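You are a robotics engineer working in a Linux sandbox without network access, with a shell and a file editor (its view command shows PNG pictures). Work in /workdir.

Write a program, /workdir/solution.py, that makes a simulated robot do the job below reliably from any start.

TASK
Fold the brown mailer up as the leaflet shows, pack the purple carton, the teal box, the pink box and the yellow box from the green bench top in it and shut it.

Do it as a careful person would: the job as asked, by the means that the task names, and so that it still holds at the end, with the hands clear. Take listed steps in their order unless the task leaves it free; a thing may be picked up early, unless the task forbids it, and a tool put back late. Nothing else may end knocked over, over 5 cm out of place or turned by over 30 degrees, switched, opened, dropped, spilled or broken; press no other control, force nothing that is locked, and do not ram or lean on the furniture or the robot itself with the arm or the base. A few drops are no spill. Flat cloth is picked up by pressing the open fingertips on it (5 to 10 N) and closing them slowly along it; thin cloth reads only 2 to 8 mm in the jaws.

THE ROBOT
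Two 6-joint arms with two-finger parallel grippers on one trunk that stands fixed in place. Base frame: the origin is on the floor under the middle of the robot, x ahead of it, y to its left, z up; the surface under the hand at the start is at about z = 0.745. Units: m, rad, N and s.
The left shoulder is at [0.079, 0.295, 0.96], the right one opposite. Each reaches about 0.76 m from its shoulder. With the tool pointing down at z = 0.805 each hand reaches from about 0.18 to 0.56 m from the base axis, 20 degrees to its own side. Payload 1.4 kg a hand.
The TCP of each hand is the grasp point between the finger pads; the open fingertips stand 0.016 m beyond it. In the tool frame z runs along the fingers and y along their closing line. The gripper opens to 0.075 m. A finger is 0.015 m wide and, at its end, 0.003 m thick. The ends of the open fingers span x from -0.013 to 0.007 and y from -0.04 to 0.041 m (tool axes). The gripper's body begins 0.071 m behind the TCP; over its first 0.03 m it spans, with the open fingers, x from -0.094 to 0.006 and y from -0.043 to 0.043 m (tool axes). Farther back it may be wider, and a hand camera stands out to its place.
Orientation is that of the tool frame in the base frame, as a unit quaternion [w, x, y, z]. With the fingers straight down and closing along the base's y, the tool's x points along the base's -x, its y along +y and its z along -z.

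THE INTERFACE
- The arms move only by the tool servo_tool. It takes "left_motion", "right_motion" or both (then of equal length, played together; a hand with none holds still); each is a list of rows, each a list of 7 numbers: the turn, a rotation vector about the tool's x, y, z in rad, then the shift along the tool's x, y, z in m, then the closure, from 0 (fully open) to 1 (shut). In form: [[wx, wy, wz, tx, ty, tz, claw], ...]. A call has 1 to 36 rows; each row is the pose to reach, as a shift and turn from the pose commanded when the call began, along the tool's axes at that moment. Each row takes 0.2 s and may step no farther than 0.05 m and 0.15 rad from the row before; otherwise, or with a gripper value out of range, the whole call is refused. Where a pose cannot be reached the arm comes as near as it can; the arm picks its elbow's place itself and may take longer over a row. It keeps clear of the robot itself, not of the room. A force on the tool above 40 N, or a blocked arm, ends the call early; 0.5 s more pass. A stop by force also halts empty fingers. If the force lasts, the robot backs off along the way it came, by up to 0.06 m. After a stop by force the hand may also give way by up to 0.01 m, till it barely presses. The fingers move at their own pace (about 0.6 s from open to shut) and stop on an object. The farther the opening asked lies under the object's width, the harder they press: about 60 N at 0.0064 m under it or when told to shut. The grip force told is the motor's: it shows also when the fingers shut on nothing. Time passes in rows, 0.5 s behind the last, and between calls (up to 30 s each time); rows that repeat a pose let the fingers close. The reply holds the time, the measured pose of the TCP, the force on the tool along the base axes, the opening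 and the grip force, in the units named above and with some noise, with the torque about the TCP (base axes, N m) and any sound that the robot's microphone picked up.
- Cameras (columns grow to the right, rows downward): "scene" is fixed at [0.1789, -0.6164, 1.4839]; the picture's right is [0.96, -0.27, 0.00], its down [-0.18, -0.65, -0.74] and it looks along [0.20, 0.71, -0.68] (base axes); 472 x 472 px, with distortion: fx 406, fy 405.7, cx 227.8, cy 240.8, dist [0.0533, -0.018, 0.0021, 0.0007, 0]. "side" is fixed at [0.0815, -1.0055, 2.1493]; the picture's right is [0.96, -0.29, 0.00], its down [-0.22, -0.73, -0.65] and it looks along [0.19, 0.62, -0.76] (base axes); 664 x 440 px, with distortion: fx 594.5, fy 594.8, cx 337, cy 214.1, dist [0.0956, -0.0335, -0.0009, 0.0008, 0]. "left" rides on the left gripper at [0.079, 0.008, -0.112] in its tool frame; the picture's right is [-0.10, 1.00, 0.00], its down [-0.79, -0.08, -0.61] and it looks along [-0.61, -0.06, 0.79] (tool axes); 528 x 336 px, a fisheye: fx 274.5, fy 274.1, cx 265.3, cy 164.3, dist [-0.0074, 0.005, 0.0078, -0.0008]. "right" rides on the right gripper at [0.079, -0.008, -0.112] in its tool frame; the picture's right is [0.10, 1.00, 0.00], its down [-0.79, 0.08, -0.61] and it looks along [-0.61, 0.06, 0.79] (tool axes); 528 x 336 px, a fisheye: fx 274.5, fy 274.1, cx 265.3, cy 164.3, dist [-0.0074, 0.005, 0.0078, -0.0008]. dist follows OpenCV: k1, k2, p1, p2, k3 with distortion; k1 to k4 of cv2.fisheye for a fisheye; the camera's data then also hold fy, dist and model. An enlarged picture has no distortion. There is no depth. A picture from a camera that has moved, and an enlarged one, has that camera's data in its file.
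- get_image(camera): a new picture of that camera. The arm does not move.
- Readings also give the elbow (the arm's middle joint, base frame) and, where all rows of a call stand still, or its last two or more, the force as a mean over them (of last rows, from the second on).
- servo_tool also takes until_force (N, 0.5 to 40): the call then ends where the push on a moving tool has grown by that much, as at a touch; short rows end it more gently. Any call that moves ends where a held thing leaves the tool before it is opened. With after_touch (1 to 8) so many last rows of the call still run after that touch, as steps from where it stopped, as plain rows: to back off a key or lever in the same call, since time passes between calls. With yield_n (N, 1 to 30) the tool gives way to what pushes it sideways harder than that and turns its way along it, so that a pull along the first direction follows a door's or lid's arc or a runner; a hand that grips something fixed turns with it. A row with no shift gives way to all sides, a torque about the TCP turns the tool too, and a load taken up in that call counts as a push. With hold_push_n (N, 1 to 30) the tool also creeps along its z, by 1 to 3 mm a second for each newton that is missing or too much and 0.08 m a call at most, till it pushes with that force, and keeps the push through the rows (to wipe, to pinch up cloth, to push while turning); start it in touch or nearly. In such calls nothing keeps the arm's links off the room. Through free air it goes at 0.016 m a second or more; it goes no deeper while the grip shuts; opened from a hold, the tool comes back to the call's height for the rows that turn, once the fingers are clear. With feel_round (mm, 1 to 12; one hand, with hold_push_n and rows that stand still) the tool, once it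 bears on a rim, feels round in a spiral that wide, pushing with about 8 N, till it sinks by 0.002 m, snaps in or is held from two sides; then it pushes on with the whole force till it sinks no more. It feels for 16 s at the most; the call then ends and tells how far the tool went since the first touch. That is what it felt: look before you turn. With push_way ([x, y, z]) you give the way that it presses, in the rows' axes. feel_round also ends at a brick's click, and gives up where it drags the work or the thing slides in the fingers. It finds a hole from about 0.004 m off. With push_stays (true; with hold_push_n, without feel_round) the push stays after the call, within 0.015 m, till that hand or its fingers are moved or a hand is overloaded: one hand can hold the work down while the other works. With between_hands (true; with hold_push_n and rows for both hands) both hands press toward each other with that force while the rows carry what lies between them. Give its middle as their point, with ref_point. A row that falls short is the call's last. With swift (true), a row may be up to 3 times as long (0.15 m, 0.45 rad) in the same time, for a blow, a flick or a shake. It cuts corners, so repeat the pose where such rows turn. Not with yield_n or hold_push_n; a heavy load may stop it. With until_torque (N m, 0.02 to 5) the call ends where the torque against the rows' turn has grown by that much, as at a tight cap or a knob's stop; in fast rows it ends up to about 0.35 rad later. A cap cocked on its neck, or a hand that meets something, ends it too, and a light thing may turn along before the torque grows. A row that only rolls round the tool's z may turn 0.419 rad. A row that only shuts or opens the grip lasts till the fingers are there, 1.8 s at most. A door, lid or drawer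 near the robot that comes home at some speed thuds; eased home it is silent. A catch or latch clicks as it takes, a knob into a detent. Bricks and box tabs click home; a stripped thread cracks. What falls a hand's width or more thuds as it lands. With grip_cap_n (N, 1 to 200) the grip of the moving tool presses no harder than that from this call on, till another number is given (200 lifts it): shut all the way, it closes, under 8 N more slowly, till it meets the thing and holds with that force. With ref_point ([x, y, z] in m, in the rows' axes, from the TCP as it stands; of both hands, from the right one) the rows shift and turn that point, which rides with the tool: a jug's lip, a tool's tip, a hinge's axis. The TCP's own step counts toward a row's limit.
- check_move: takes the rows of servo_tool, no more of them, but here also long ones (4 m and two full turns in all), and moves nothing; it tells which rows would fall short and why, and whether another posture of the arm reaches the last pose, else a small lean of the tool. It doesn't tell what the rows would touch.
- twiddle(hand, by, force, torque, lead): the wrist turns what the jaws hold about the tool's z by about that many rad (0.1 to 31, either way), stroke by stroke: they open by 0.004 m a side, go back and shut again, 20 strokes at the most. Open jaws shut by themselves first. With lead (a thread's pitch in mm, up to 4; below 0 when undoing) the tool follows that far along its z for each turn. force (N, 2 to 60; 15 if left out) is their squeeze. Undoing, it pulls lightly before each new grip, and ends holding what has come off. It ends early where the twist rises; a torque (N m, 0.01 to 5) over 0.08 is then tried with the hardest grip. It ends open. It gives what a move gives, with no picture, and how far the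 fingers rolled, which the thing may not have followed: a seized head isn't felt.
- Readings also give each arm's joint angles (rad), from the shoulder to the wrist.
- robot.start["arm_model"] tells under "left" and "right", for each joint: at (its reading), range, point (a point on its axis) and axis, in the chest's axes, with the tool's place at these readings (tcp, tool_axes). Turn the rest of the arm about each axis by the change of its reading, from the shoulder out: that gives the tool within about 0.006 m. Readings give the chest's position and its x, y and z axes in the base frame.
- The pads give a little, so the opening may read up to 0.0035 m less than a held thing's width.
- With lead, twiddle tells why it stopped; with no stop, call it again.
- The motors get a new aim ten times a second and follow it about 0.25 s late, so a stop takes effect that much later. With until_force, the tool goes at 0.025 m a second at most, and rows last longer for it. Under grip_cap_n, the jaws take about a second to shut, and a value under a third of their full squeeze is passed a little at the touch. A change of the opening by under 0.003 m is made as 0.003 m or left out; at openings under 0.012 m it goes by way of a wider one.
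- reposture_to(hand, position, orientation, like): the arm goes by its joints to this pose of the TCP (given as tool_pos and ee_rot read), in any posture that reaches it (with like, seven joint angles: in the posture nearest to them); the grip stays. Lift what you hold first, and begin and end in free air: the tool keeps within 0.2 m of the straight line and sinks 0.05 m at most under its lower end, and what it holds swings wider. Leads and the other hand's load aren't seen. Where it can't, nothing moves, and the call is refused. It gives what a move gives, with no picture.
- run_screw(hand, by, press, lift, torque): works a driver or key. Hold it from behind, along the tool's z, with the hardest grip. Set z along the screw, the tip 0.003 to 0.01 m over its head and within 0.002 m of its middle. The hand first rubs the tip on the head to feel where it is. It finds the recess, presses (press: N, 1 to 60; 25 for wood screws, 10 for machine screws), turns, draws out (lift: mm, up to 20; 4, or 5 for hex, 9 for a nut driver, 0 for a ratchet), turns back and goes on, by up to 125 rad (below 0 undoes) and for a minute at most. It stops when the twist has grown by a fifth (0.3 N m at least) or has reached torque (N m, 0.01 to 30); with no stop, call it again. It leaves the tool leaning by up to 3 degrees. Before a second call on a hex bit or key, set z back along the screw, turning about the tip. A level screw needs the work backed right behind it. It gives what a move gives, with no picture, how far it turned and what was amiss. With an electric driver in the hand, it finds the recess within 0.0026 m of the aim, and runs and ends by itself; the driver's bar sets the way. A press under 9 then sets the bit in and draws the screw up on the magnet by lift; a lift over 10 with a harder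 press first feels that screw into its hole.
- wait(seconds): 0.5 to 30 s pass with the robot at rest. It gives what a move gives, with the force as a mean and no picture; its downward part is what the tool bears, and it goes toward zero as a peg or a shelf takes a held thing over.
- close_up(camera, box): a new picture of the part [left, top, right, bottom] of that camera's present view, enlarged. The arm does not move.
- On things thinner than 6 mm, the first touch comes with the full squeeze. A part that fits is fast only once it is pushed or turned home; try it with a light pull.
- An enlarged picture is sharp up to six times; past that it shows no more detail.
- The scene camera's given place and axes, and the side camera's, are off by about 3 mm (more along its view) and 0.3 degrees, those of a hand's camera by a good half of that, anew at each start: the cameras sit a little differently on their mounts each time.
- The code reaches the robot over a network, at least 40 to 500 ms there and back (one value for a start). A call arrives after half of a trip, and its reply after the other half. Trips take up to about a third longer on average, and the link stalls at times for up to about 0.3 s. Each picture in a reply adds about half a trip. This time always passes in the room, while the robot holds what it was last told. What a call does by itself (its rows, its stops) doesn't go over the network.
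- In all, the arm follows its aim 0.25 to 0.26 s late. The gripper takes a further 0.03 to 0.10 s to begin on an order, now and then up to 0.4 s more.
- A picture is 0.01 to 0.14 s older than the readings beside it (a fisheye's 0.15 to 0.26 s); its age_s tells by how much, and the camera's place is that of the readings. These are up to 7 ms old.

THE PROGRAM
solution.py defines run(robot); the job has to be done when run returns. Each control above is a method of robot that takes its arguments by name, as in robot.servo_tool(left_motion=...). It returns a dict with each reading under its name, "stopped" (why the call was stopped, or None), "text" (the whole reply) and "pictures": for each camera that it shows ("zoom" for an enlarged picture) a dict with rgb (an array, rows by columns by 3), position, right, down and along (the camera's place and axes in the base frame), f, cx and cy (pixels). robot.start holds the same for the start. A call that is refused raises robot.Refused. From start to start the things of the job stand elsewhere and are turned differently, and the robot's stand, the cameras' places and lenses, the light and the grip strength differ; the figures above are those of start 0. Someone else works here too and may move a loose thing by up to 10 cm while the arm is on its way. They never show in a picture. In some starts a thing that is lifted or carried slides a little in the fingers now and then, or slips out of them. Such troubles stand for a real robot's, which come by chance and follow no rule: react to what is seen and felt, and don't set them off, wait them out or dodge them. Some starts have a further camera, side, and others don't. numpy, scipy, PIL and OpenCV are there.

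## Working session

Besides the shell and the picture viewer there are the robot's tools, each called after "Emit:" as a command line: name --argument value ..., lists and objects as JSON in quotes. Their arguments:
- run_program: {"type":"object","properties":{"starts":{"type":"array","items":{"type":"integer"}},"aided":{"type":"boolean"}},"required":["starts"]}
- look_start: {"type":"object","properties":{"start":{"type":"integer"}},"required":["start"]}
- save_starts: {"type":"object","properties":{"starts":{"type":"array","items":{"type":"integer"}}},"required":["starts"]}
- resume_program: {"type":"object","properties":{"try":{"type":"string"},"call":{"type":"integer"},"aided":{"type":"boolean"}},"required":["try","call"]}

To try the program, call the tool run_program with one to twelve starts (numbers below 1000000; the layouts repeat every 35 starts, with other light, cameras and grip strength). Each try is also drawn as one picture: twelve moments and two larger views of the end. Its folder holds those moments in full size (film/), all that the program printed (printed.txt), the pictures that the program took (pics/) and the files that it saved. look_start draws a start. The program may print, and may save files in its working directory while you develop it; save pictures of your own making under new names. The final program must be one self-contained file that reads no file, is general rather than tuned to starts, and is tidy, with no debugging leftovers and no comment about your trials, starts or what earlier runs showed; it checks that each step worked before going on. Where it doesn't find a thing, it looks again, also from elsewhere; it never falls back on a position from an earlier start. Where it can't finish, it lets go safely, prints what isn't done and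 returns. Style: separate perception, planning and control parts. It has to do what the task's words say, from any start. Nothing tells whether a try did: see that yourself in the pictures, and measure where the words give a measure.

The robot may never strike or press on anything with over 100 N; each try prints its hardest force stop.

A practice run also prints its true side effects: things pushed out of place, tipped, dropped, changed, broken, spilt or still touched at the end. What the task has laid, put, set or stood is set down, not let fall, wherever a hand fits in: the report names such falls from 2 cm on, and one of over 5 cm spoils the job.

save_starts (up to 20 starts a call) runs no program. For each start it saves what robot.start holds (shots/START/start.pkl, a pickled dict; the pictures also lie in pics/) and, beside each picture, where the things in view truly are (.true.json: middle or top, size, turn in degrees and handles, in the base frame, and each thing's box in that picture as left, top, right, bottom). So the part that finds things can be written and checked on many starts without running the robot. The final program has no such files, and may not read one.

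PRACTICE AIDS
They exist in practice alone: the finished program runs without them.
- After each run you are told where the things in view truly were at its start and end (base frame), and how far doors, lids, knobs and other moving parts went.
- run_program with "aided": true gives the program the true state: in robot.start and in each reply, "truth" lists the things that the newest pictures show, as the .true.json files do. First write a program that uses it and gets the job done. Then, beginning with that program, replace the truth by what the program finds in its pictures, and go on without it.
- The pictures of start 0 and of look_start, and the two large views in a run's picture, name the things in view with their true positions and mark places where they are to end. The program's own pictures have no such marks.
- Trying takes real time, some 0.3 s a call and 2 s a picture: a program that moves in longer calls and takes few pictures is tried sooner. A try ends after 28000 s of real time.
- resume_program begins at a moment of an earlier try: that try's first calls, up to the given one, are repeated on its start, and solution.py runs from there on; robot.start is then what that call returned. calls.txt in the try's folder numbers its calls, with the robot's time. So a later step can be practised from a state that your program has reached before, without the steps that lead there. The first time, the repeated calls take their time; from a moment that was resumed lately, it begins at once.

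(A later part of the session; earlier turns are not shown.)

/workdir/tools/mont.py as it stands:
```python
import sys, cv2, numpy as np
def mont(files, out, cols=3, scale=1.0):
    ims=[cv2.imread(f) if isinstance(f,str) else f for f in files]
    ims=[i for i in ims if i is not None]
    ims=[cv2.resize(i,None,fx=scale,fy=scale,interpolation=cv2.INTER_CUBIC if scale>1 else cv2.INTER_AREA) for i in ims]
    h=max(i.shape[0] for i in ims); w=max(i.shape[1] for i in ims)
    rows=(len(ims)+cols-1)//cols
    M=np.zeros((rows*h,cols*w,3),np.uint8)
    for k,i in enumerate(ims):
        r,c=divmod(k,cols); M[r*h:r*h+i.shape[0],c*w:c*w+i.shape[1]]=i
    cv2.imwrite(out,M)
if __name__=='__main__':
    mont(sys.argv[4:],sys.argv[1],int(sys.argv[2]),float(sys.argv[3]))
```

View /workdir/v/a.png

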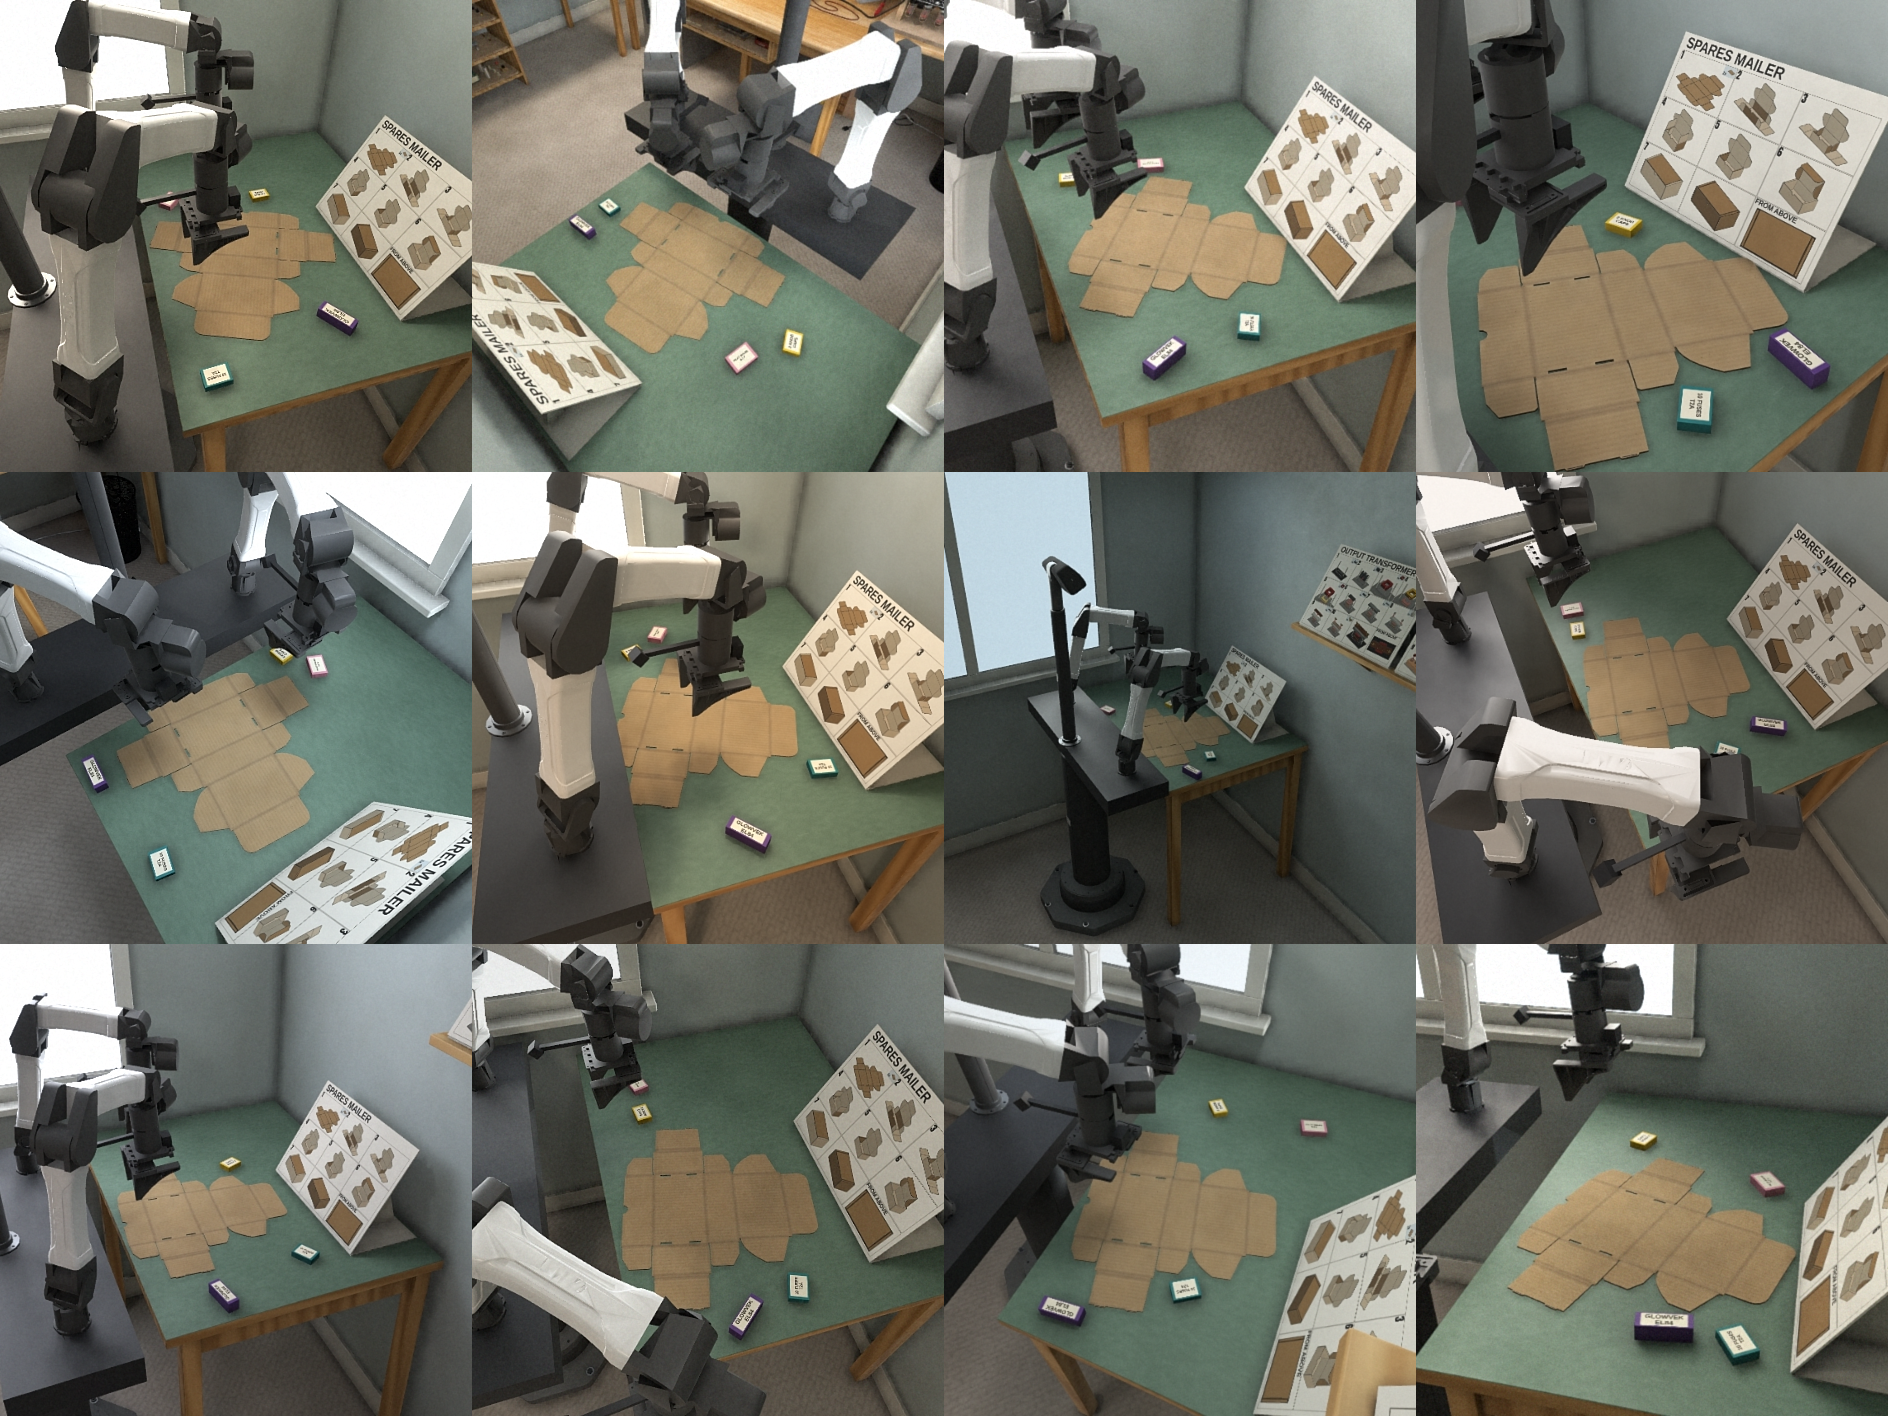

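```bash
cd /workdir; cat > solution.py <<'E'
def run(robot):
    print({k:v for k,v in robot.start.items() if k not in('pictures','text','arm_model')})
    for box in ([200,20,472,300],[230,40,350,160],[300,60,420,180],[350,80,470,200],[210,90,330,210],[260,110,380,230],[330,130,450,250],[200,130,320,250],[250,160,370,280],[300,180,420,300],[40,200,400,472],[50,220,230,400],[50,330,230,472],[200,220,380,400]):
        r=robot.close_up(camera='scene',box=box)
        print(r['text'])
E
```

```text
(no output)
```

Emit:
run_program --starts '[3]' --aided true

```text
start 3: the program ran to its end; ended at 2 s after 14 calls; force stops 0; side effects: none; picture: runs/003_start3/film.png
truly, at the start (base frame, m): brown mailer middle [0.394, 0.023, 0.747], turned -117.0 degrees; purple carton middle [0.569, -0.24, 0.759], turned -8.0 degrees; brown mailer inside top [0.398, 0.021, 0.748], turned -117.0 degrees; teal box middle [0.413, -0.21, 0.753], turned 132.0 degrees; pink box middle [0.443, 0.436, 0.753], turned -49.0 degrees; yellow box middle [0.601, 0.157, 0.753], turned -161.0 degrees; brown mailer right front ear middle [0.258, -0.044, 0.747], turned to -0.0 degrees (shut 90.0, open 0.0); brown mailer right outer wall middle [0.334, -0.095, 0.746], turned to -0.0 degrees (shut 90.0, open 0.0); brown mailer right wall top middle [0.318, -0.128, 0.746], turned to 0.0 degrees (shut 90.0, open 0.0); brown mailer right inner wall middle [0.301, -0.161, 0.746], turned to 0.0 degrees (shut 90.0, open 0.0); brown mailer front wall middle [0.311, 0.065, 0.747], turned to 0.0 degrees (shut 90.0, open 0.0); brown mailer left front ear middle [0.367, 0.173, 0.747], turned to -0.0 degrees (shut 90.0, open 0.0); brown mailer right back ear middle [0.421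, -0.126, 0.746], turned to 0.0 degrees (shut 90.0, open 0.0); brown mailer left outer wall middle [0.454, 0.142, 0.747], turned to -0.0 degrees (shut 90.0, open 0.0); brown mailer back wall middle [0.477, -0.019, 0.747], turned to 0.0 degrees (shut 90.0, open 0.0); brown mailer left wall top middle [0.471, 0.175, 0.747], turned to -0.0 degrees (shut 90.0, open 0.0)
truly, at the end (base frame, m): brown mailer middle [0.394, 0.023, 0.747], turned -117.0 degrees; purple carton middle [0.569, -0.24, 0.759], turned -8.0 degrees; brown mailer inside top [0.398, 0.021, 0.748], turned -117.0 degrees; teal box middle [0.413, -0.21, 0.753], turned 132.0 degrees; pink box middle [0.443, 0.436, 0.753], turned -49.0 degrees; yellow box middle [0.601, 0.157, 0.753], turned -161.0 degrees; brown mailer right front ear middle [0.258, -0.044, 0.747], turned to -0.0 degrees (shut 90.0, open 0.0); brown mailer right outer wall middle [0.334, -0.095, 0.746], turned to -0.0 degrees (shut 90.0, open 0.0); brown mailer right wall top middle [0.318, -0.128, 0.746], turned to 0.0 degrees (shut 90.0, open 0.0); brown mailer right inner wall middle [0.301, -0.161, 0.746], turned to 0.0 degrees (shut 90.0, open 0.0); brown mailer front wall middle [0.311, 0.065, 0.747], turned to 0.0 degrees (shut 90.0, open 0.0); brown mailer left front ear middle [0.367, 0.173, 0.747], turned to -0.0 degrees (shut 90.0, open 0.0); brown mailer right back ear middle [0.421, -0.126, 0.746], turned to 0.0 degrees (shut 90.0, open 0.0); brown mailer left outer wall middle [0.454, 0.142, 0.747], turned to -0.0 degrees (shut 90.0, open 0.0); brown mailer back wall middle [0.477, -0.019, 0.747], turned to 0.0 degrees (shut 90.0, open 0.0); brown mailer left wall top middle [0.471, 0.175, 0.747], turned to -0.0 degrees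 (shut 90.0, open 0.0)
truly, parts that move: brown mailer right front ear turns from 90 (shut) to 0 (open) degrees: -0 at the start, -0 to -0 on the way, -0 at the end; brown mailer right outer wall turns from 90 (shut) to 0 (open) degrees: -0 at the start, -0 to -0 on the way, -0 at the end; brown mailer right wall top turns from 90 (shut) to 0 (open) degrees: 0 at the start, 0 to 0 on the way, 0 at the end; brown mailer right inner wall turns from 90 (shut) to 0 (open) degrees: 0 at the start, 0 to 0 on the way, 0 at the end; brown mailer front wall turns from 90 (shut) to 0 (open) degrees: 0 at the start, 0 to 0 on the way, 0 at the end; brown mailer left front ear turns from 90 (shut) to 0 (open) degrees: -0 at the start, -0 to -0 on the way, -0 at the end; brown mailer right back ear turns from 90 (shut) to 0 (open) degrees: 0 at the start, 0 to 0 on the way, 0 at the end; brown mailer left outer wall turns from 90 (shut) to 0 (open) degrees: -0 at the start, -0 to -0 on the way, -0 at the end
0, 'shut_open': [90.0, 0.0]}, {'name': 'brown mailer right outer wall', 'centre': [0.334, -0.095, 0.746], 'moves': 'turns', 'axis': [-0.89, 0.45, 0.0], 'pivot': [0.35, -0.064, 0.746], 'now': -0.0, 'shut_open': [90.0, 0.0]}, {'name': 'brown mailer right wall top', 'centre': [0.318, -0.128, 0.746], 'moves': 'turns', 'axis': [-0.89, 0.45, 0.0], 'pivot': [0.319, -0.125, 0.746], 'now': 0.0, 'shut_open': [90.0, 0.0]}, {'name': 'brown mailer right inner wall', 'centre': [0.301, -0.161, 0.746], 'handles': [[0.289, -0.184, 0.746]], 'moves': 'turns', 'axis': [-0.89, 0.45, 0.0], 'pivot': [0.316, -0.131, 0.746], 'now': 0.0, 'shut_open': [90.0, 0.0]}, {'name': 'brown mailer front wall', 'centre': [0.311, 0.065, 0.747], 'moves': 'turns', 'axis': [0.45, 0.89, 0.0], 'pivot': [0.341, 0.05, 0.747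], 'now': 0.0, 'shut_open': [90.0, 0.0]}, {'name': 'brown mailer left front ear', 'centre': [0.367, 0.173, 0.747], 'handles': [[0.38, 0.189, 0.747]], 'moves': 'turns', 'axis': [0.89, -0.45, 0.0], 'pivot': [0.353, 0.15, 0.747], 'now': -0.0, 'shut_open': [90.0, 0.0]}, {'name': 'brown mailer right back ear', 'centre': [0.421, -0.126, 0.746], 'handles': [[0.408, -0.143, 0.746]], 'moves': 'turns', 'axis': [-0.89, 0.45, 0.0], 'pivot': [0.435, -0.104, 0.746], 'now': 0.0, 'shut_open': [90.0, 0.0]}, {'name': 'brown mailer left outer wall', 'centre': [0.454, 0.142, 0.747], 'moves': 'turns', 'axis': [0.89, -0.45, 0.0], 'pivot': [0.438, 0.111, 0.747], 'now': -0.0, 'shut_open': [90.0, 0.0]}, {'name': 'brown mailer back wall', 'centre': [0.477, -0.019, 0.747], 'moves': 'turns', 'axis': [-0.45, -0.89, 0.0], 'pivot': [0.447, -0.003, 0.746], 'now': 0.0, 'shut_open': [90.0, 0.0]}, {'name': 'brown mailer left wall top', 'centre': [0.471, 0.175, 0.747], 'moves': 'turns', 'axis': [0.89, -0.45, 0.0], 'pivot': [0.469, 0.172, 0.747], 'now': -0.0, 'shut_open': [90.0, 0.0]}]}
1.69 times; it has an f, cx and cy of its own
3.94 times; it has an f, cx and cy of its own
3.94 times; it has an f, cx and cy of its own
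3.95 times; it has an f, cx and cy of its own
3.94 times; it has an f, cx and cy of its own
3.93 times; it has an f, cx and cy of its own
3.94 times; it has an f, cx and cy of its own
3.93 times; it has an f, cx and cy of its own
3.93 times; it has an f, cx and cy of its own
3.93 times; it has an f, cx and cy of its own
1.32 times; it has an f, cx and cy of its own
2.63 times; it has an f, cx and cy of its own
2.63 times; it has an f, cx and cy of its own
2.63 times; it has an f, cx and cy of its own
```

```bash
cd /workdir; ls runs/003_start3 runs/003_start3/*/; cat runs/003_start3/calls.txt; python3 tools/mont.py v/a.png 4 1 runs/003_start3/pics/0{01,02,03,04,05,06,07,08,09,10}_zoom.png;  python3 tools/mont.py v/b.png 2 1.5 runs/003_start3/pics/0{11,12,13,14}_zoom.png; cat runs/003_start3/pics/001_zoom.json
```

```text
runs/003_start3:
calls.txt
film
film.png
pics
printed.txt
solution.py

runs/003_start3/film/:
00_0s.png
01_0s.png
02_0s.png
03_0s.png
04_0s.png
05_0s.png
06_2s.png
07_2s.png
08_2s.png
09_2s.png
10_2s.png
11_2s.png

runs/003_start3/pics/:
000_left.json
000_left.png
000_right.json
000_right.png
000_scene.json
000_scene.png
000_side.json
000_side.png
001_zoom.json
001_zoom.png
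002_zoom.json
002_zoom.png
003_zoom.json
003_zoom.png
004_zoom.json
004_zoom.png
005_zoom.json
005_zoom.png
006_zoom.json
006_zoom.png
007_zoom.json
007_zoom.png
008_zoom.json
008_zoom.png
009_zoom.json
009_zoom.png
010_zoom.json
010_zoom.png
011_zoom.json
011_zoom.png
012_zoom.json
012_zoom.png
013_zoom.json
013_zoom.png
014_zoom.json
014_zoom.png
1 0.1 s close_up
2 0.2 s close_up
3 0.4 s close_up
4 0.6 s close_up
5 0.8 s close_up
6 0.9 s close_up
7 1.1 s close_up
8 1.3 s close_up
9 1.4 s close_up
10 1.6 s close_up
11 1.8 s close_up
12 2.0 s close_up
13 2.1 s close_up
14 2.3 s close_up
{"position": [0.0327, -0.5671, 1.3656], "right": [0.7577, -0.6526, 0.0], "down": [-0.3731, -0.4332, -0.8205], "along": [0.5354, 0.6217, -0.5717], "f": 1081.6, "cx": 60.3, "cy": 371.9, "age_s": 0.03}
```

View /workdir/v/a.png

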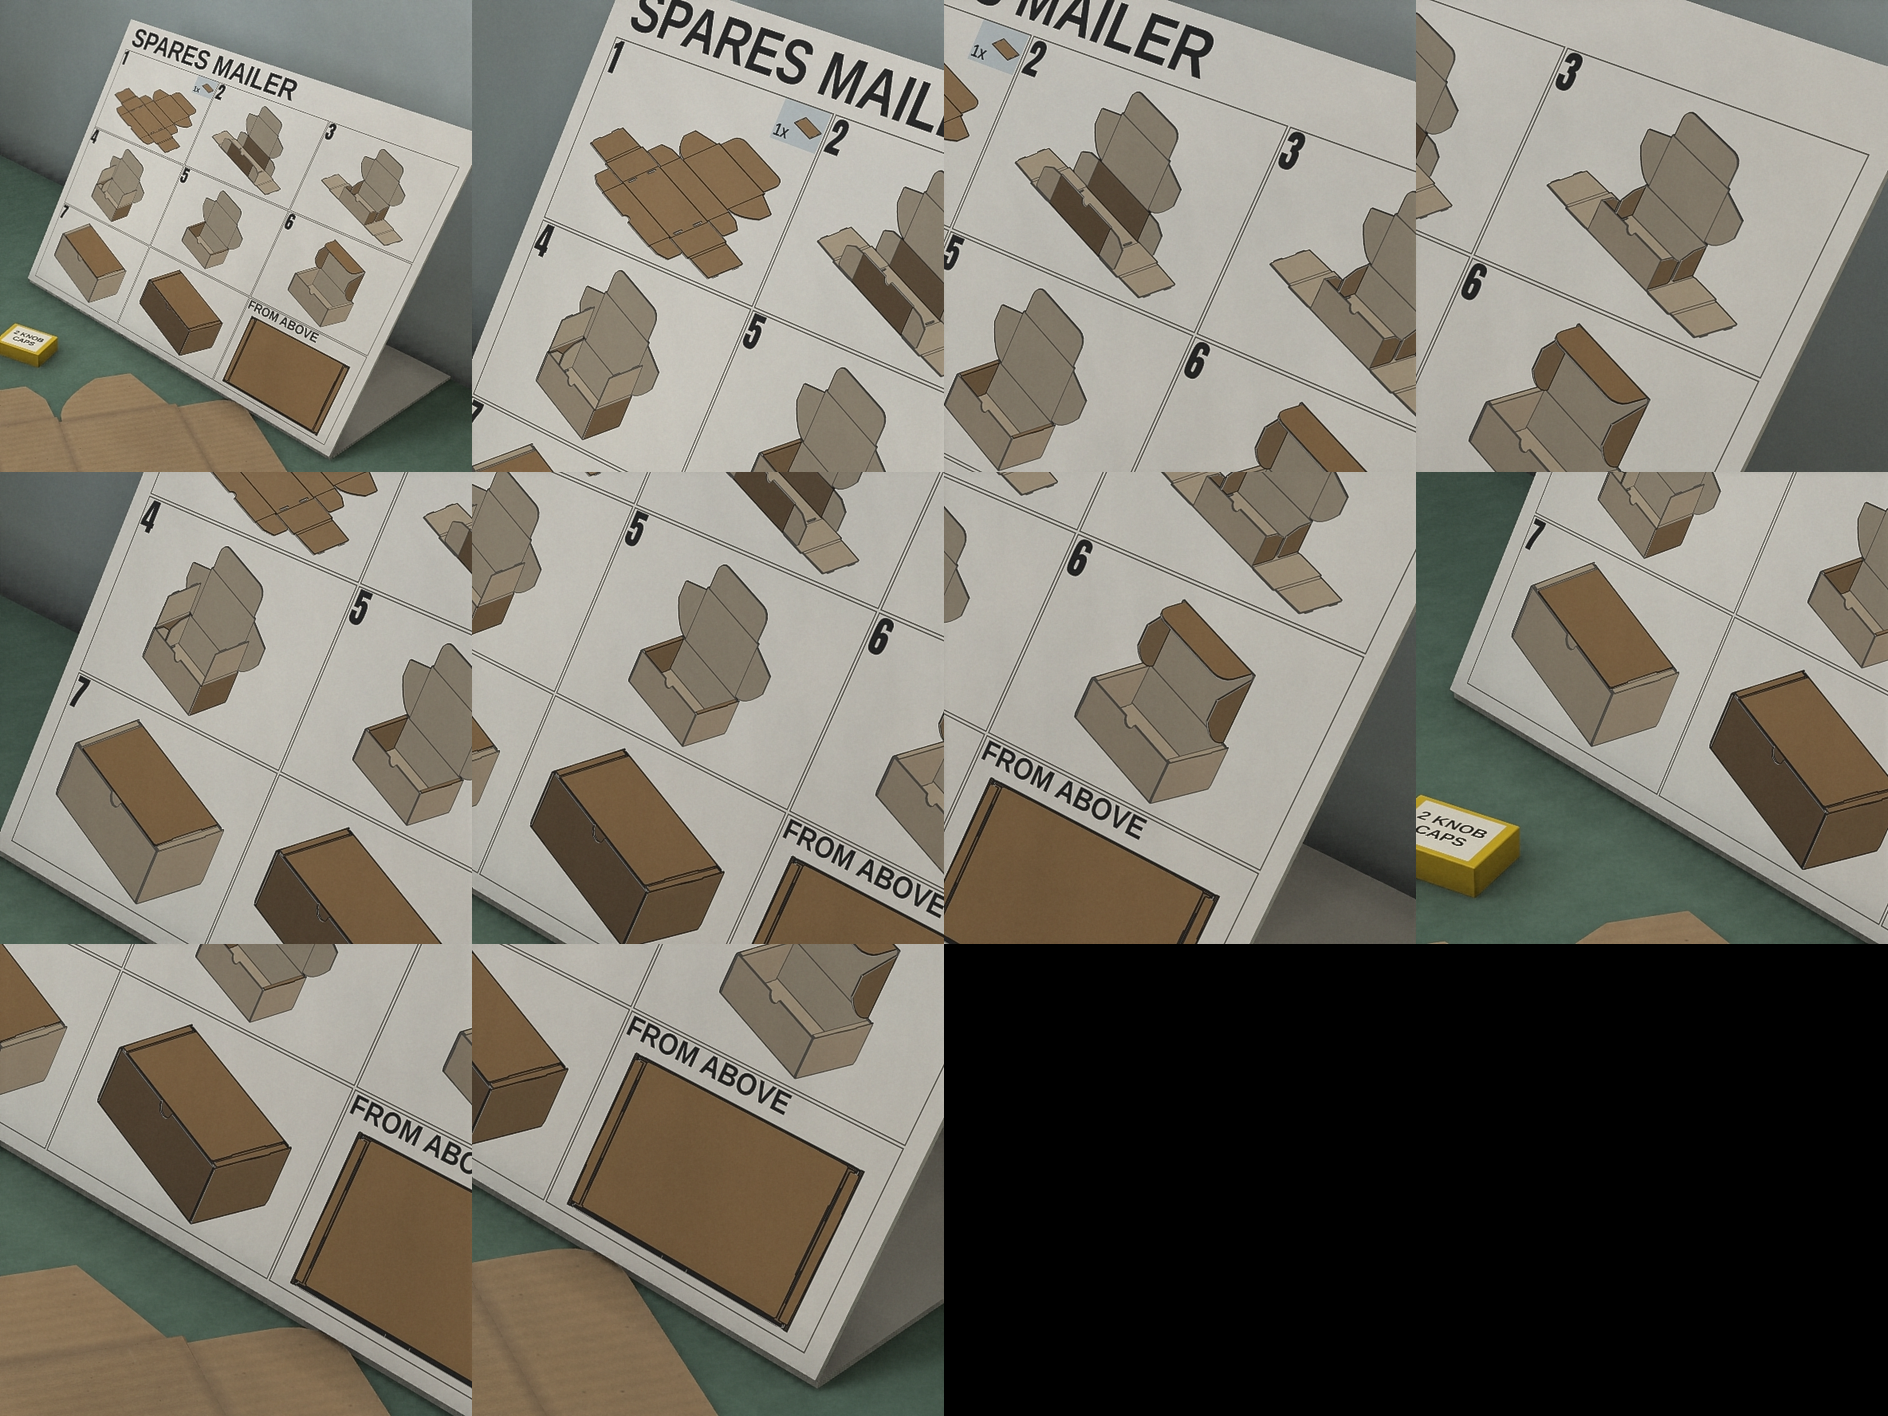

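View /workdir/v/b.png

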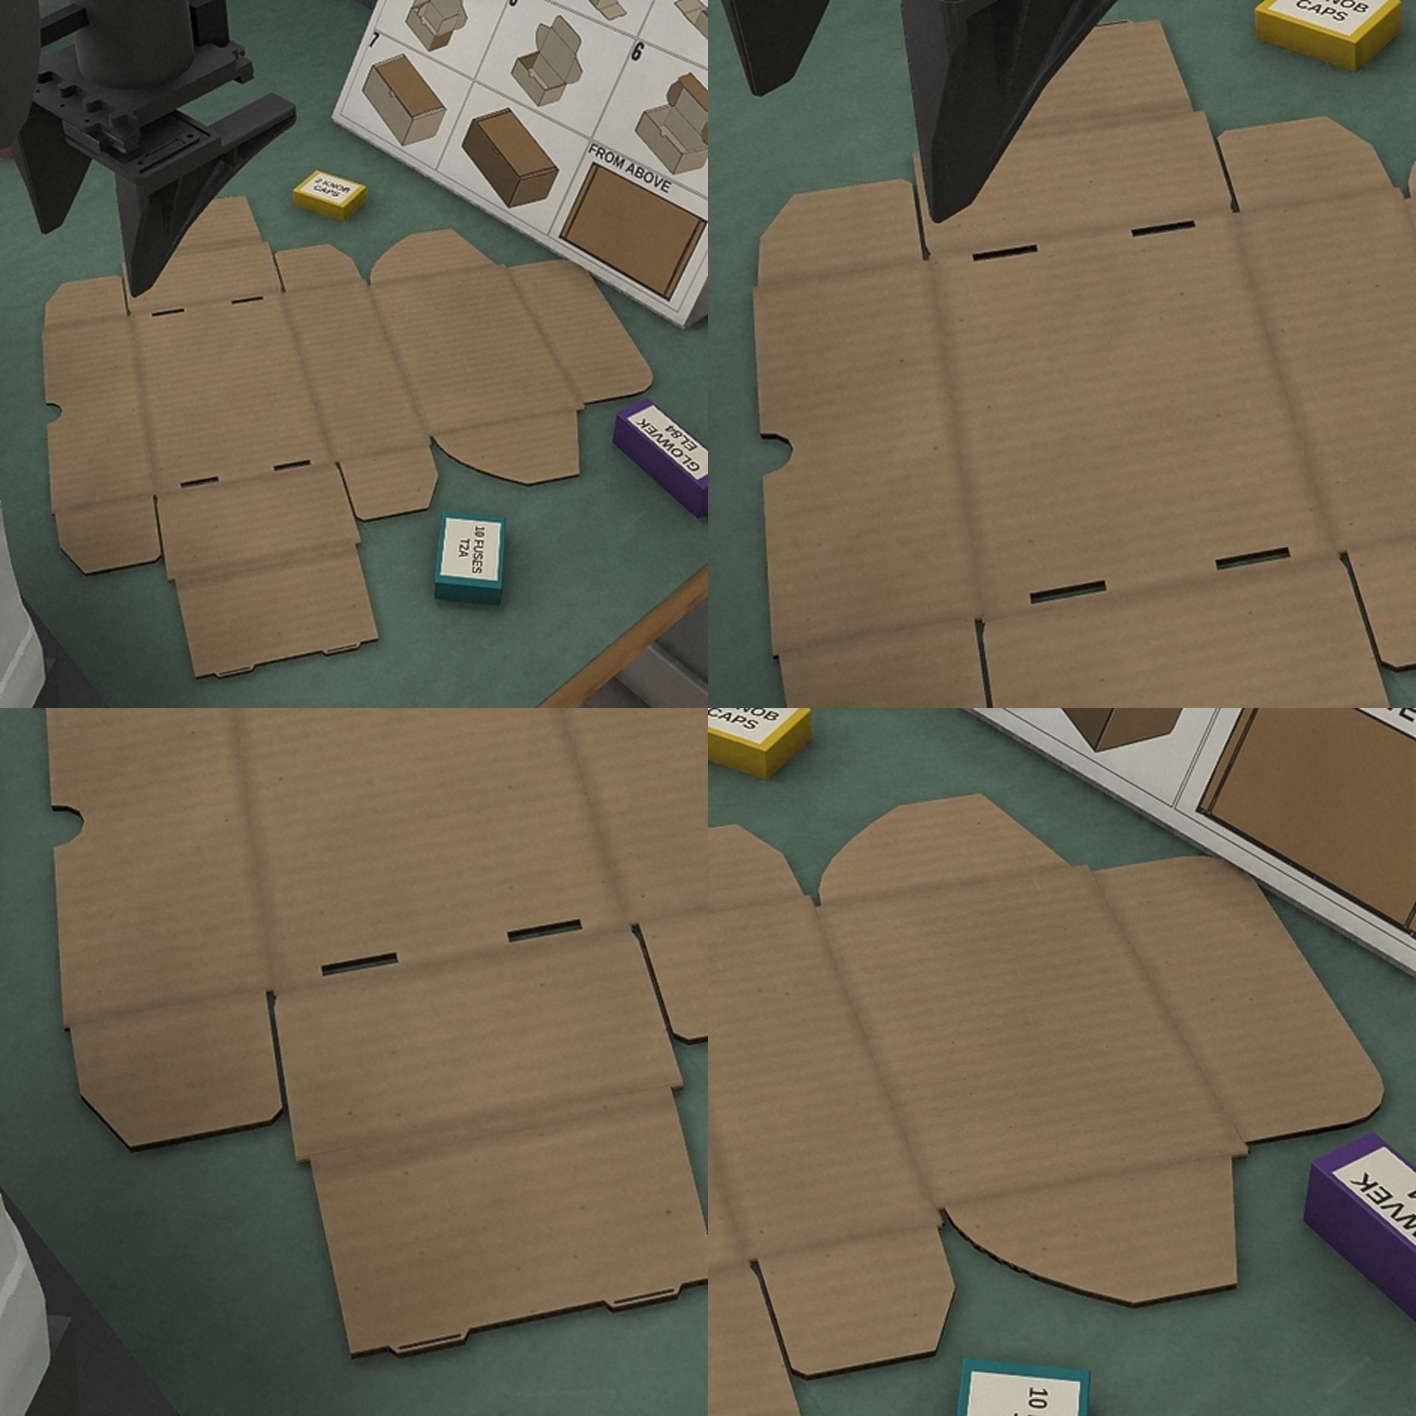

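```bash
cd /workdir; cat > tools/geo.py <<'E'
import json,glob,numpy as np,collections,pickle
D=collections.defaultdict(lambda: collections.defaultdict(list))
poses={}
for s in range(40):
    T={}
    for f in glob.glob(f'shots/{s}/pics/*.true.json'):
        for t in json.load(open(f))['things']: T[t['name']]=t
    m=T['brown mailer']; c=np.array(m['centre']); a=np.radians(m['yaw'])
    R=np.array([[np.cos(a),-np.sin(a),0],[np.sin(a),np.cos(a),0],[0,0,1]])
    for n,t in T.items():
        if 'mailer' not in n: continue
        for k in('centre','pivot','top'):
            if k in t: D[n][k].append(R.T@(np.array(t[k])-c*[1,1,0]))
        if 'handles' in t: D[n]['h'].append(R.T@(np.array(t['handles'][0])-c*[1,1,0]))
        if 'axis' in t: D[n]['ax'].append(R.T@(np.array(t['axis']))/1000)
for n in sorted(D):
    print(n,{k:(np.round(np.mean(v,0)*1000,1).tolist(),len(v)) for k,v in D[n].items()})
for s in range(40):
    st=pickle.load(open(f'shots/{s}/start.pkl','rb'))
    p=st['pictures']
    print(s,st['left_tool_pos'],st['right_tool_pos'],st['chest position'],p['scene']['position'],p['scene']['f'],p['side']['position'],p['side']['f'],p['left']['f'],p['left']['rgb'].shape,p['scene']['rgb'].shape)
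E
python3 tools/geo.py
```

```text
brown mailer {'centre': ([0.0, 0.0, 746.0], 40)}
brown mailer back wall {'centre': ([-0.0, 93.1, 746.1], 22), 'pivot': ([-0.2, 59.1, 746.0], 22), 'ax': ([1.0, -0.0, 0.0], 22)}
brown mailer front wall {'centre': ([0.2, -92.6, 746.1], 33), 'pivot': ([0.0, -59.1, 746.1], 33), 'ax': ([-1.0, -0.0, 0.0], 33)}
brown mailer inside {'top': ([0.1, 4.0, 748.0], 40)}
brown mailer left back ear {'centre': ([-121.6, 91.4, 746.1], 19), 'pivot': ([-95.3, 93.5, 746.1], 19), 'h': ([-142.2, 87.3, 746.1], 19), 'ax': ([-0.0, 1.0, 0.0], 19)}
brown mailer left front ear {'centre': ([-121.2, -91.7, 746.1], 35), 'pivot': ([-94.8, -93.8, 746.1], 35), 'h': ([-141.8, -87.9, 746.1], 35), 'ax': ([0.0, 1.0, 0.0], 35)}
brown mailer left inner wall {'centre': ([-206.6, -0.3, 746.0], 29), 'pivot': ([-173.1, -0.3, 746.0], 29), 'h': ([-232.4, -0.4, 746.0], 29), 'ax': ([-0.0, 1.0, 0.0], 29)}
brown mailer left lid wing {'centre': ([-112.9, 184.5, 746.0], 5), 'pivot': ([-87.8, 182.9, 746.0], 5), 'h': ([-138.7, 196.1, 746.0], 5), 'ax': ([-0.0, 1.0, 0.0], 5)}
brown mailer left outer wall {'centre': ([-132.4, -0.1, 746.1], 34), 'pivot': ([-98.2, -0.1, 746.1], 34), 'ax': ([-0.0, 1.0, 0.0], 34)}
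brown mailer left wall top {'centre': ([-169.8, -0.1, 746.1], 34), 'pivot': ([-166.2, -0.1, 746.1], 34), 'ax': ([-0.0, 1.0, 0.0], 34)}
brown mailer lid {'centre': ([-0.2, 184.7, 746.0], 7), 'pivot': ([-0.2, 127.1, 746.0], 7), 'ax': ([1.0, -0.0, 0.0], 7)}
brown mailer right back ear {'centre': ([121.5, 91.6, 746.0], 23), 'pivot': ([95.0, 93.7, 746.0], 23), 'h': ([142.1, 87.6, 746.0], 23), 'ax': ([-0.0, -1.0, 0.0], 23)}
brown mailer right front ear {'centre': ([121.4, -91.5, 746.1], 39), 'pivot': ([95.0, -93.7, 746.1], 39), 'h': ([141.9, -87.7, 746.1], 39), 'ax': ([0.0, -1.0, 0.0], 39)}
brown mailer right inner wall {'centre': ([206.7, 0.1, 746.0], 34), 'pivot': ([173.2, 0.1, 746.0], 34), 'h': ([232.5, 0.0, 746.0], 34), 'ax': ([-0.0, -1.0, 0.0], 34)}
brown mailer right lid wing {'centre': ([112.5, 184.8, 746.0], 7), 'pivot': ([86.9, 182.6, 746.0], 7), 'h': ([138.2, 196.3, 746.0], 7), 'ax': ([-0.0, -1.0, 0.0], 7)}
brown mailer right outer wall {'centre': ([132.6, 0.0, 746.0], 36), 'pivot': ([98.3, 0.0, 746.0], 36), 'ax': ([-0.0, -1.0, 0.0], 36)}
brown mailer right wall top {'centre': ([169.8, 0.0, 746.0], 35), 'pivot': ([166.3, 0.0, 746.0], 35), 'ax': ([-0.0, -1.0, 0.0], 35)}
brown mailer tuck flap {'centre': ([1.1, 272.2, 746.0], 2), 'pivot': ([0.5, 241.8, 746.0], 2), 'h': ([0.6, 294.7, 746.0], 2), 'ax': ([1.0, -0.0, 0.0], 2)}
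0 [0.3312, 0.2144, 0.9959] [0.2692, -0.0599, 0.9548] [-0.0, -0.0001, 0.9599] [ 0.1789 -0.6164  1.4839] 406.0 [ 0.0815 -1.0055  2.1493] 594.5 274.5 (336, 528, 3) (472, 472, 3)
1 [0.2857, 0.1767, 1.0153] [0.2664, -0.0585, 0.9544] [-0.0, 0.0003, 0.96] [0.7684 0.4574 1.5953] 375.2 [-0.8628 -1.1663  2.0916] 594.5 274.5 (336, 528, 3) (472, 472, 3)
2 [0.257, 0.0845, 1.0041] [0.3153, -0.1141, 0.9547] [0.0001, 0.0001, 0.9599] [ 0.1125 -1.0369  1.604 ] 643.4 [0.7788 0.3982 1.642 ] 494.2 274.5 (336, 528, 3) (472, 472, 3)
3 [0.2828, 0.1815, 1.01] [0.2698, -0.0654, 0.9863] [-0.0, 0.0, 0.96] [ 0.0327 -0.5671  1.3656] 639.9 [ 0.6848 -0.9184  1.5823] 594.5 274.5 (336, 528, 3) (472, 472, 3)
4 [0.3395, 0.2044, 0.985] [0.3125, -0.1088, 0.9849] [0.0001, 0.0002, 0.9601] [ 0.7614 -0.2335  1.6406] 414.7 [ 0.2162 -0.5468  1.5603] 471.5 274.5 (336, 528, 3) (472, 472, 3)
5 [0.3747, 0.2056, 0.9546] [0.307, -0.1292, 0.9547] [0.0001, 0.0001, 0.96] [ 0.1666 -0.6594  1.4712] 404.4 [-0.4167 -1.0338  1.9372] 594.5 274.5 (336, 528, 3) (472, 472, 3)
6 [0.3047, 0.1465, 0.9999] [0.3549, -0.1773, 0.9546] [-0.0001, -0.0001, 0.9599] [-0.7569 -2.0912  2.2193] 643.4 [ 0.2102 -1.6963  2.1785] 594.5 274.5 (336, 528, 3) (472, 472, 3)
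7 [0.2878, 0.1772, 1.0218] [0.2755, -0.4349, 0.9855] [-0.0001, -0.0002, 0.96] [ 0.1913 -0.5538  1.61  ] 401.0 [ 0.0165 -0.9265  2.2416] 594.5 274.5 (336, 528, 3) (472, 472, 3)
8 [0.2909, 0.1642, 1.0139] [0.2576, -0.0823, 0.9855] [0.0001, 0.0001, 0.96] [ 0.0033 -1.229   1.7486] 643.4 [ 0.6626 -0.3846  1.5994] 477.8 274.5 (336, 528, 3) (472, 472, 3)
9 [0.3252, 0.0903, 0.9551] [0.283, -0.5691, 0.9566] [0.0001, 0.0, 0.9599] [ 0.3297 -0.6956  1.6381] 472.7 [0.8476 0.384  1.6381] 561.1 274.5 (336, 528, 3) (472, 472, 3)
10 [0.3151, 0.1209, 0.978] [0.3047, -0.1371, 0.9547] [0.0001, 0.0, 0.9602] [ 0.674  -0.5742  1.5734] 447.1 [ 0.0867 -0.8551  1.7709] 594.5 274.5 (336, 528, 3) (472, 472, 3)
11 [0.3135, 0.2469, 0.9534] [0.2951, -0.4113, 0.9542] [-0.0001, 0.0001, 0.9598] [ 0.6837 -0.7779  1.4028] 643.4 [-0.4645 -1.6723  2.0254] 594.5 274.5 (336, 528, 3) (472, 472, 3)
12 [0.2589, 0.0793, 0.9924] [0.3103, -0.1189, 0.9557] [-0.0, -0.0002, 0.96] [0.8491 0.3804 1.6657] 380.7 [-0.4575 -1.0058  1.8657] 594.5 274.5 (336, 528, 3) (472, 472, 3)
13 [0.3058, 0.1353, 1.0144] [0.3199, -0.0913, 0.9557] [0.0, -0.0, 0.96] [ 0.2247 -0.599   1.5371] 409.4 [ 0.1357 -1.038   2.1495] 594.5 274.5 (336, 528, 3) (472, 472, 3)
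14 [0.2693, 0.4479, 0.9527] [0.2513, -0.475, 0.9866] [-0.0, 0.0001, 0.9599] [ 0.1228 -0.7558  1.9559] 597.7 [ 0.7277 -0.7156  1.5444] 478.2 274.5 (336, 528, 3) (472, 472, 3)
15 [0.2649, 0.4567, 0.9942] [0.3079, -0.1235, 0.9954] [-0.0001, -0.0001, 0.9597] [ 0.362  -0.7395  1.4005] 431.1 [-0.2504 -1.1616  1.8237] 594.5 274.5 (336, 528, 3) (472, 472, 3)
16 [0.3106, 0.3088, 0.9879] [0.2714, 0.0047, 0.9557] [-0.0001, 0.0, 0.96] [ 0.7093 -0.29    1.6163] 424.4 [-0.1035 -0.775   2.2059] 594.5 274.5 (336, 528, 3) (472, 472, 3)
17 [0.3307, 0.222, 0.955] [0.2863, -0.4172, 0.9788] [-0.0, -0.0001, 0.9601] [ 0.1555 -0.5006  1.6328] 407.9 [-0.1095 -0.9167  2.1977] 594.5 274.5 (336, 528, 3) (472, 472, 3)
18 [0.2717, 0.0393, 0.9779] [0.3107, -0.2434, 0.9544] [-0.0, -0.0, 0.9599] [ 0.7705 -0.4021  1.6545] 473.9 [-0.1341 -1.3234  1.8065] 594.5 274.5 (336, 528, 3) (472, 472, 3)
19 [0.3155, 0.1018, 0.9554] [0.294, -0.1579, 0.9914] [-0.0, -0.0001, 0.9599] [ 0.0862 -0.9176  1.7691] 643.4 [ 0.7055 -0.6214  1.5959] 402.0 274.5 (336, 528, 3) (472, 472, 3)
20 [0.2679, 0.5822, 0.9561] [0.3222, -0.0761, 0.9557] [0.0001, -0.0, 0.9601] [ 0.6509 -0.3872  1.6206] 493.5 [-0.031  -0.7492  2.1961] 594.5 274.5 (336, 528, 3) (472, 472, 3)
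21 [0.2739, 0.0376, 0.9568] [0.2968, -0.2612, 0.9537] [-0.0002, -0.0001, 0.9601] [ 0.2216 -0.2537  1.7433] 500.0 [0.6106 0.3756 1.5632] 453.1 274.5 (336, 528, 3) (472, 472, 3)
22 [0.2679, 0.0675, 0.9826] [0.3581, -0.1647, 0.9549] [-0.0002, -0.0001, 0.9599] [ 0.0285 -0.632   1.3629] 384.3 [ 0.6309 -1.0791  1.539 ] 594.5 274.5 (336, 528, 3) (472, 472, 3)
23 [0.3191, 0.2368, 0.9541] [0.2696, -0.0455, 0.9545] [0.0, -0.0002, 0.9598] [ 0.7267 -0.3457  1.5981] 518.4 [ 0.0484 -0.0548  1.7388] 517.6 274.5 (336, 528, 3) (472, 472, 3)
24 [0.2524, 0.4766, 0.951] [0.2586, -0.0772, 0.9866] [0.0001, -0.0001, 0.9598] [ 0.3908 -0.517   1.5377] 420.2 [-0.2217 -1.0328  1.8448] 594.5 274.5 (336, 528, 3) (472, 472, 3)
25 [0.2888, 0.2677, 0.9558] [0.2728, 0.0171, 0.9577] [0.0001, -0.0, 0.9599] [ 0.4062 -0.5997  1.4573] 376.5 [-0.7524 -1.2948  2.1801] 594.5 274.5 (336, 528, 3) (472, 472, 3)
26 [0.2954, 0.1609, 0.996] [0.2696, -0.0559, 0.955] [0.0001, -0.0001, 0.9599] [ 0.0904 -0.6705  1.4281] 384.8 [ 0.4663 -1.3198  1.8366] 594.5 274.5 (336, 528, 3) (472, 472, 3)
27 [0.298, 0.152, 1.0073] [0.2648, -0.0638, 1.0088] [0.0, -0.0001, 0.9602] [ 0.2197 -0.6242  1.5479] 389.5 [ 0.1599 -1.1643  2.0649] 594.5 274.5 (336, 528, 3) (472, 472, 3)
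28 [0.3014, 0.1452, 1.0084] [0.26, -0.069, 0.9971] [-0.0, -0.0, 0.96] [ 0.2375 -0.6009  1.4261] 442.1 [ 0.0525 -1.1809  1.8642] 594.5 274.5 (336, 528, 3) (472, 472, 3)
29 [0.2294, 0.4969, 0.9872] [0.288, -0.4251, 0.9801] [-0.0, -0.0, 0.96] [ 0.3096 -0.627   1.6113] 511.6 [-0.2574 -0.9252  2.1412] 594.5 274.5 (336, 528, 3) (472, 472, 3)
30 [0.3281, 0.2285, 1.004] [0.2931, -0.4019, 0.9758] [0.0, 0.0, 0.96] [ 0.47   -0.7433  1.4958] 589.8 [ 0.1878 -0.2261  1.8378] 594.5 274.5 (336, 528, 3) (472, 472, 3)
31 [0.3317, 0.2157, 0.991] [0.267, -0.0338, 0.9564] [-0.0001, 0.0001, 0.9601] [ 0.6397 -0.3705  1.608 ] 417.4 [-0.0904 -1.165   1.7525] 594.5 274.5 (336, 528, 3) (472, 472, 3)
32 [0.2826, 0.1802, 1.0236] [0.2711, -0.0351, 0.9557] [-0.0001, -0.0001, 0.96] [0.7101 0.4832 1.629 ] 413.6 [-0.452  -0.812   2.0535] 594.5 274.5 (336, 528, 3) (472, 472, 3)
33 [0.3026, 0.1461, 0.9961] [0.2688, -0.0519, 0.9778] [-0.0002, 0.0001, 0.9601] [ 0.527  -0.5664  1.4918] 452.0 [-0.6113 -1.3055  2.1685] 594.5 274.5 (336, 528, 3) (472, 472, 3)
34 [0.297, 0.1605, 0.9926] [0.272, -0.049, 0.9947] [-0.0, 0.0001, 0.96] [0.6729 0.4856 1.5949] 426.0 [-0.6001 -0.5937  2.0383] 594.5 274.5 (336, 528, 3) (472, 472, 3)
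35 [0.3139, 0.2403, 1.0274] [0.2722, -0.0249, 0.9801] [-0.0001, -0.0001, 0.96] [-0.0269 -0.9696  2.1517] 643.4 [0.7518 0.5109 1.6063] 457.4 274.5 (336, 528, 3) (472, 472, 3)
36 [0.2944, 0.1565, 1.0047] [0.2592, -0.0743, 1.0042] [0.0001, -0.0003, 0.96] [ 0.2467 -0.6539  1.3626] 431.0 [ 0.6233 -1.0679  2.035 ] 594.5 274.5 (336, 528, 3) (472, 472, 3)
37 [0.3075, 0.1325, 0.9552] [0.318, -0.1079, 0.9859] [-0.0001, -0.0001, 0.9601] [ 0.1475 -0.7045  1.459 ] 513.3 [-0.0821 -1.2638  1.9028] 594.5 274.5 (336, 528, 3) (472, 472, 3)
38 [0.3093, 0.1231, 0.9564] [0.2699, -0.4481, 0.9825] [0.0, -0.0001, 0.9599] [ 0.0428 -0.3995  1.6756] 489.6 [-0.2609 -0.7277  2.2777] 594.5 274.5 (336, 528, 3) (472, 472, 3)
39 [0.3359, 0.2119, 0.9544] [0.2585, -0.0786, 1.0179] [0.0, -0.0001, 0.9599] [ 0.2773 -0.7045  1.3747] 436.0 [0.7786 0.4319 1.5836] 527.2 274.5 (336, 528, 3) (472, 472, 3)
```

```bash
cd /workdir; cat > solution.py <<'E'
import os,time,sys,numpy as np
def run(robot):
    print(os.getcwd(), os.listdir('.'), os.cpu_count())
    t=time.time()
    r=robot.servo_tool(left_motion=[[0,0,0,0,0,0.01*i,0] for i in range(1,6)])
    print(time.time()-t, r.keys(), r['text'], list(r['pictures']))
    t=time.time()
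    r=robot.servo_tool(left_motion=[[0,0,0,0,0,0,1]]*36,right_motion=[[0,0,0,0,0,0,0]]*36)
    print(time.time()-t, r['text'], list(r['pictures']))
    t=time.time()
    r=robot.get_image(camera='left')
    print(time.time()-t, r.keys(), r['text'], list(r['pictures']))
    t=time.time()
    r=robot.close_up(camera='left',box=[132,100,396,268])
    print(time.time()-t, r.keys(), r['text'], list(r['pictures']),{k:v for k,v in r['pictures']['zoom'].items() if k!='rgb'},r['pictures']['zoom']['rgb'].shape)
    t=time.time()
    r=robot.check_move(left_motion=[[0,0,0,0,0,0.5,0]])
    print(time.time()-t, r.keys(), r['text'])
    t=time.time()
    r=robot.wait(seconds=1)
    print(time.time()-t, r.keys(), r['text'])
    print([t['name'] for t in r['truth']])
    for b in ([30,20,200,290],[60,150,200,290]):
        r=robot.close_up(camera='scene',box=b)
        print([t['name'] for t in r['truth']])
E
```

```text
(no output)
```

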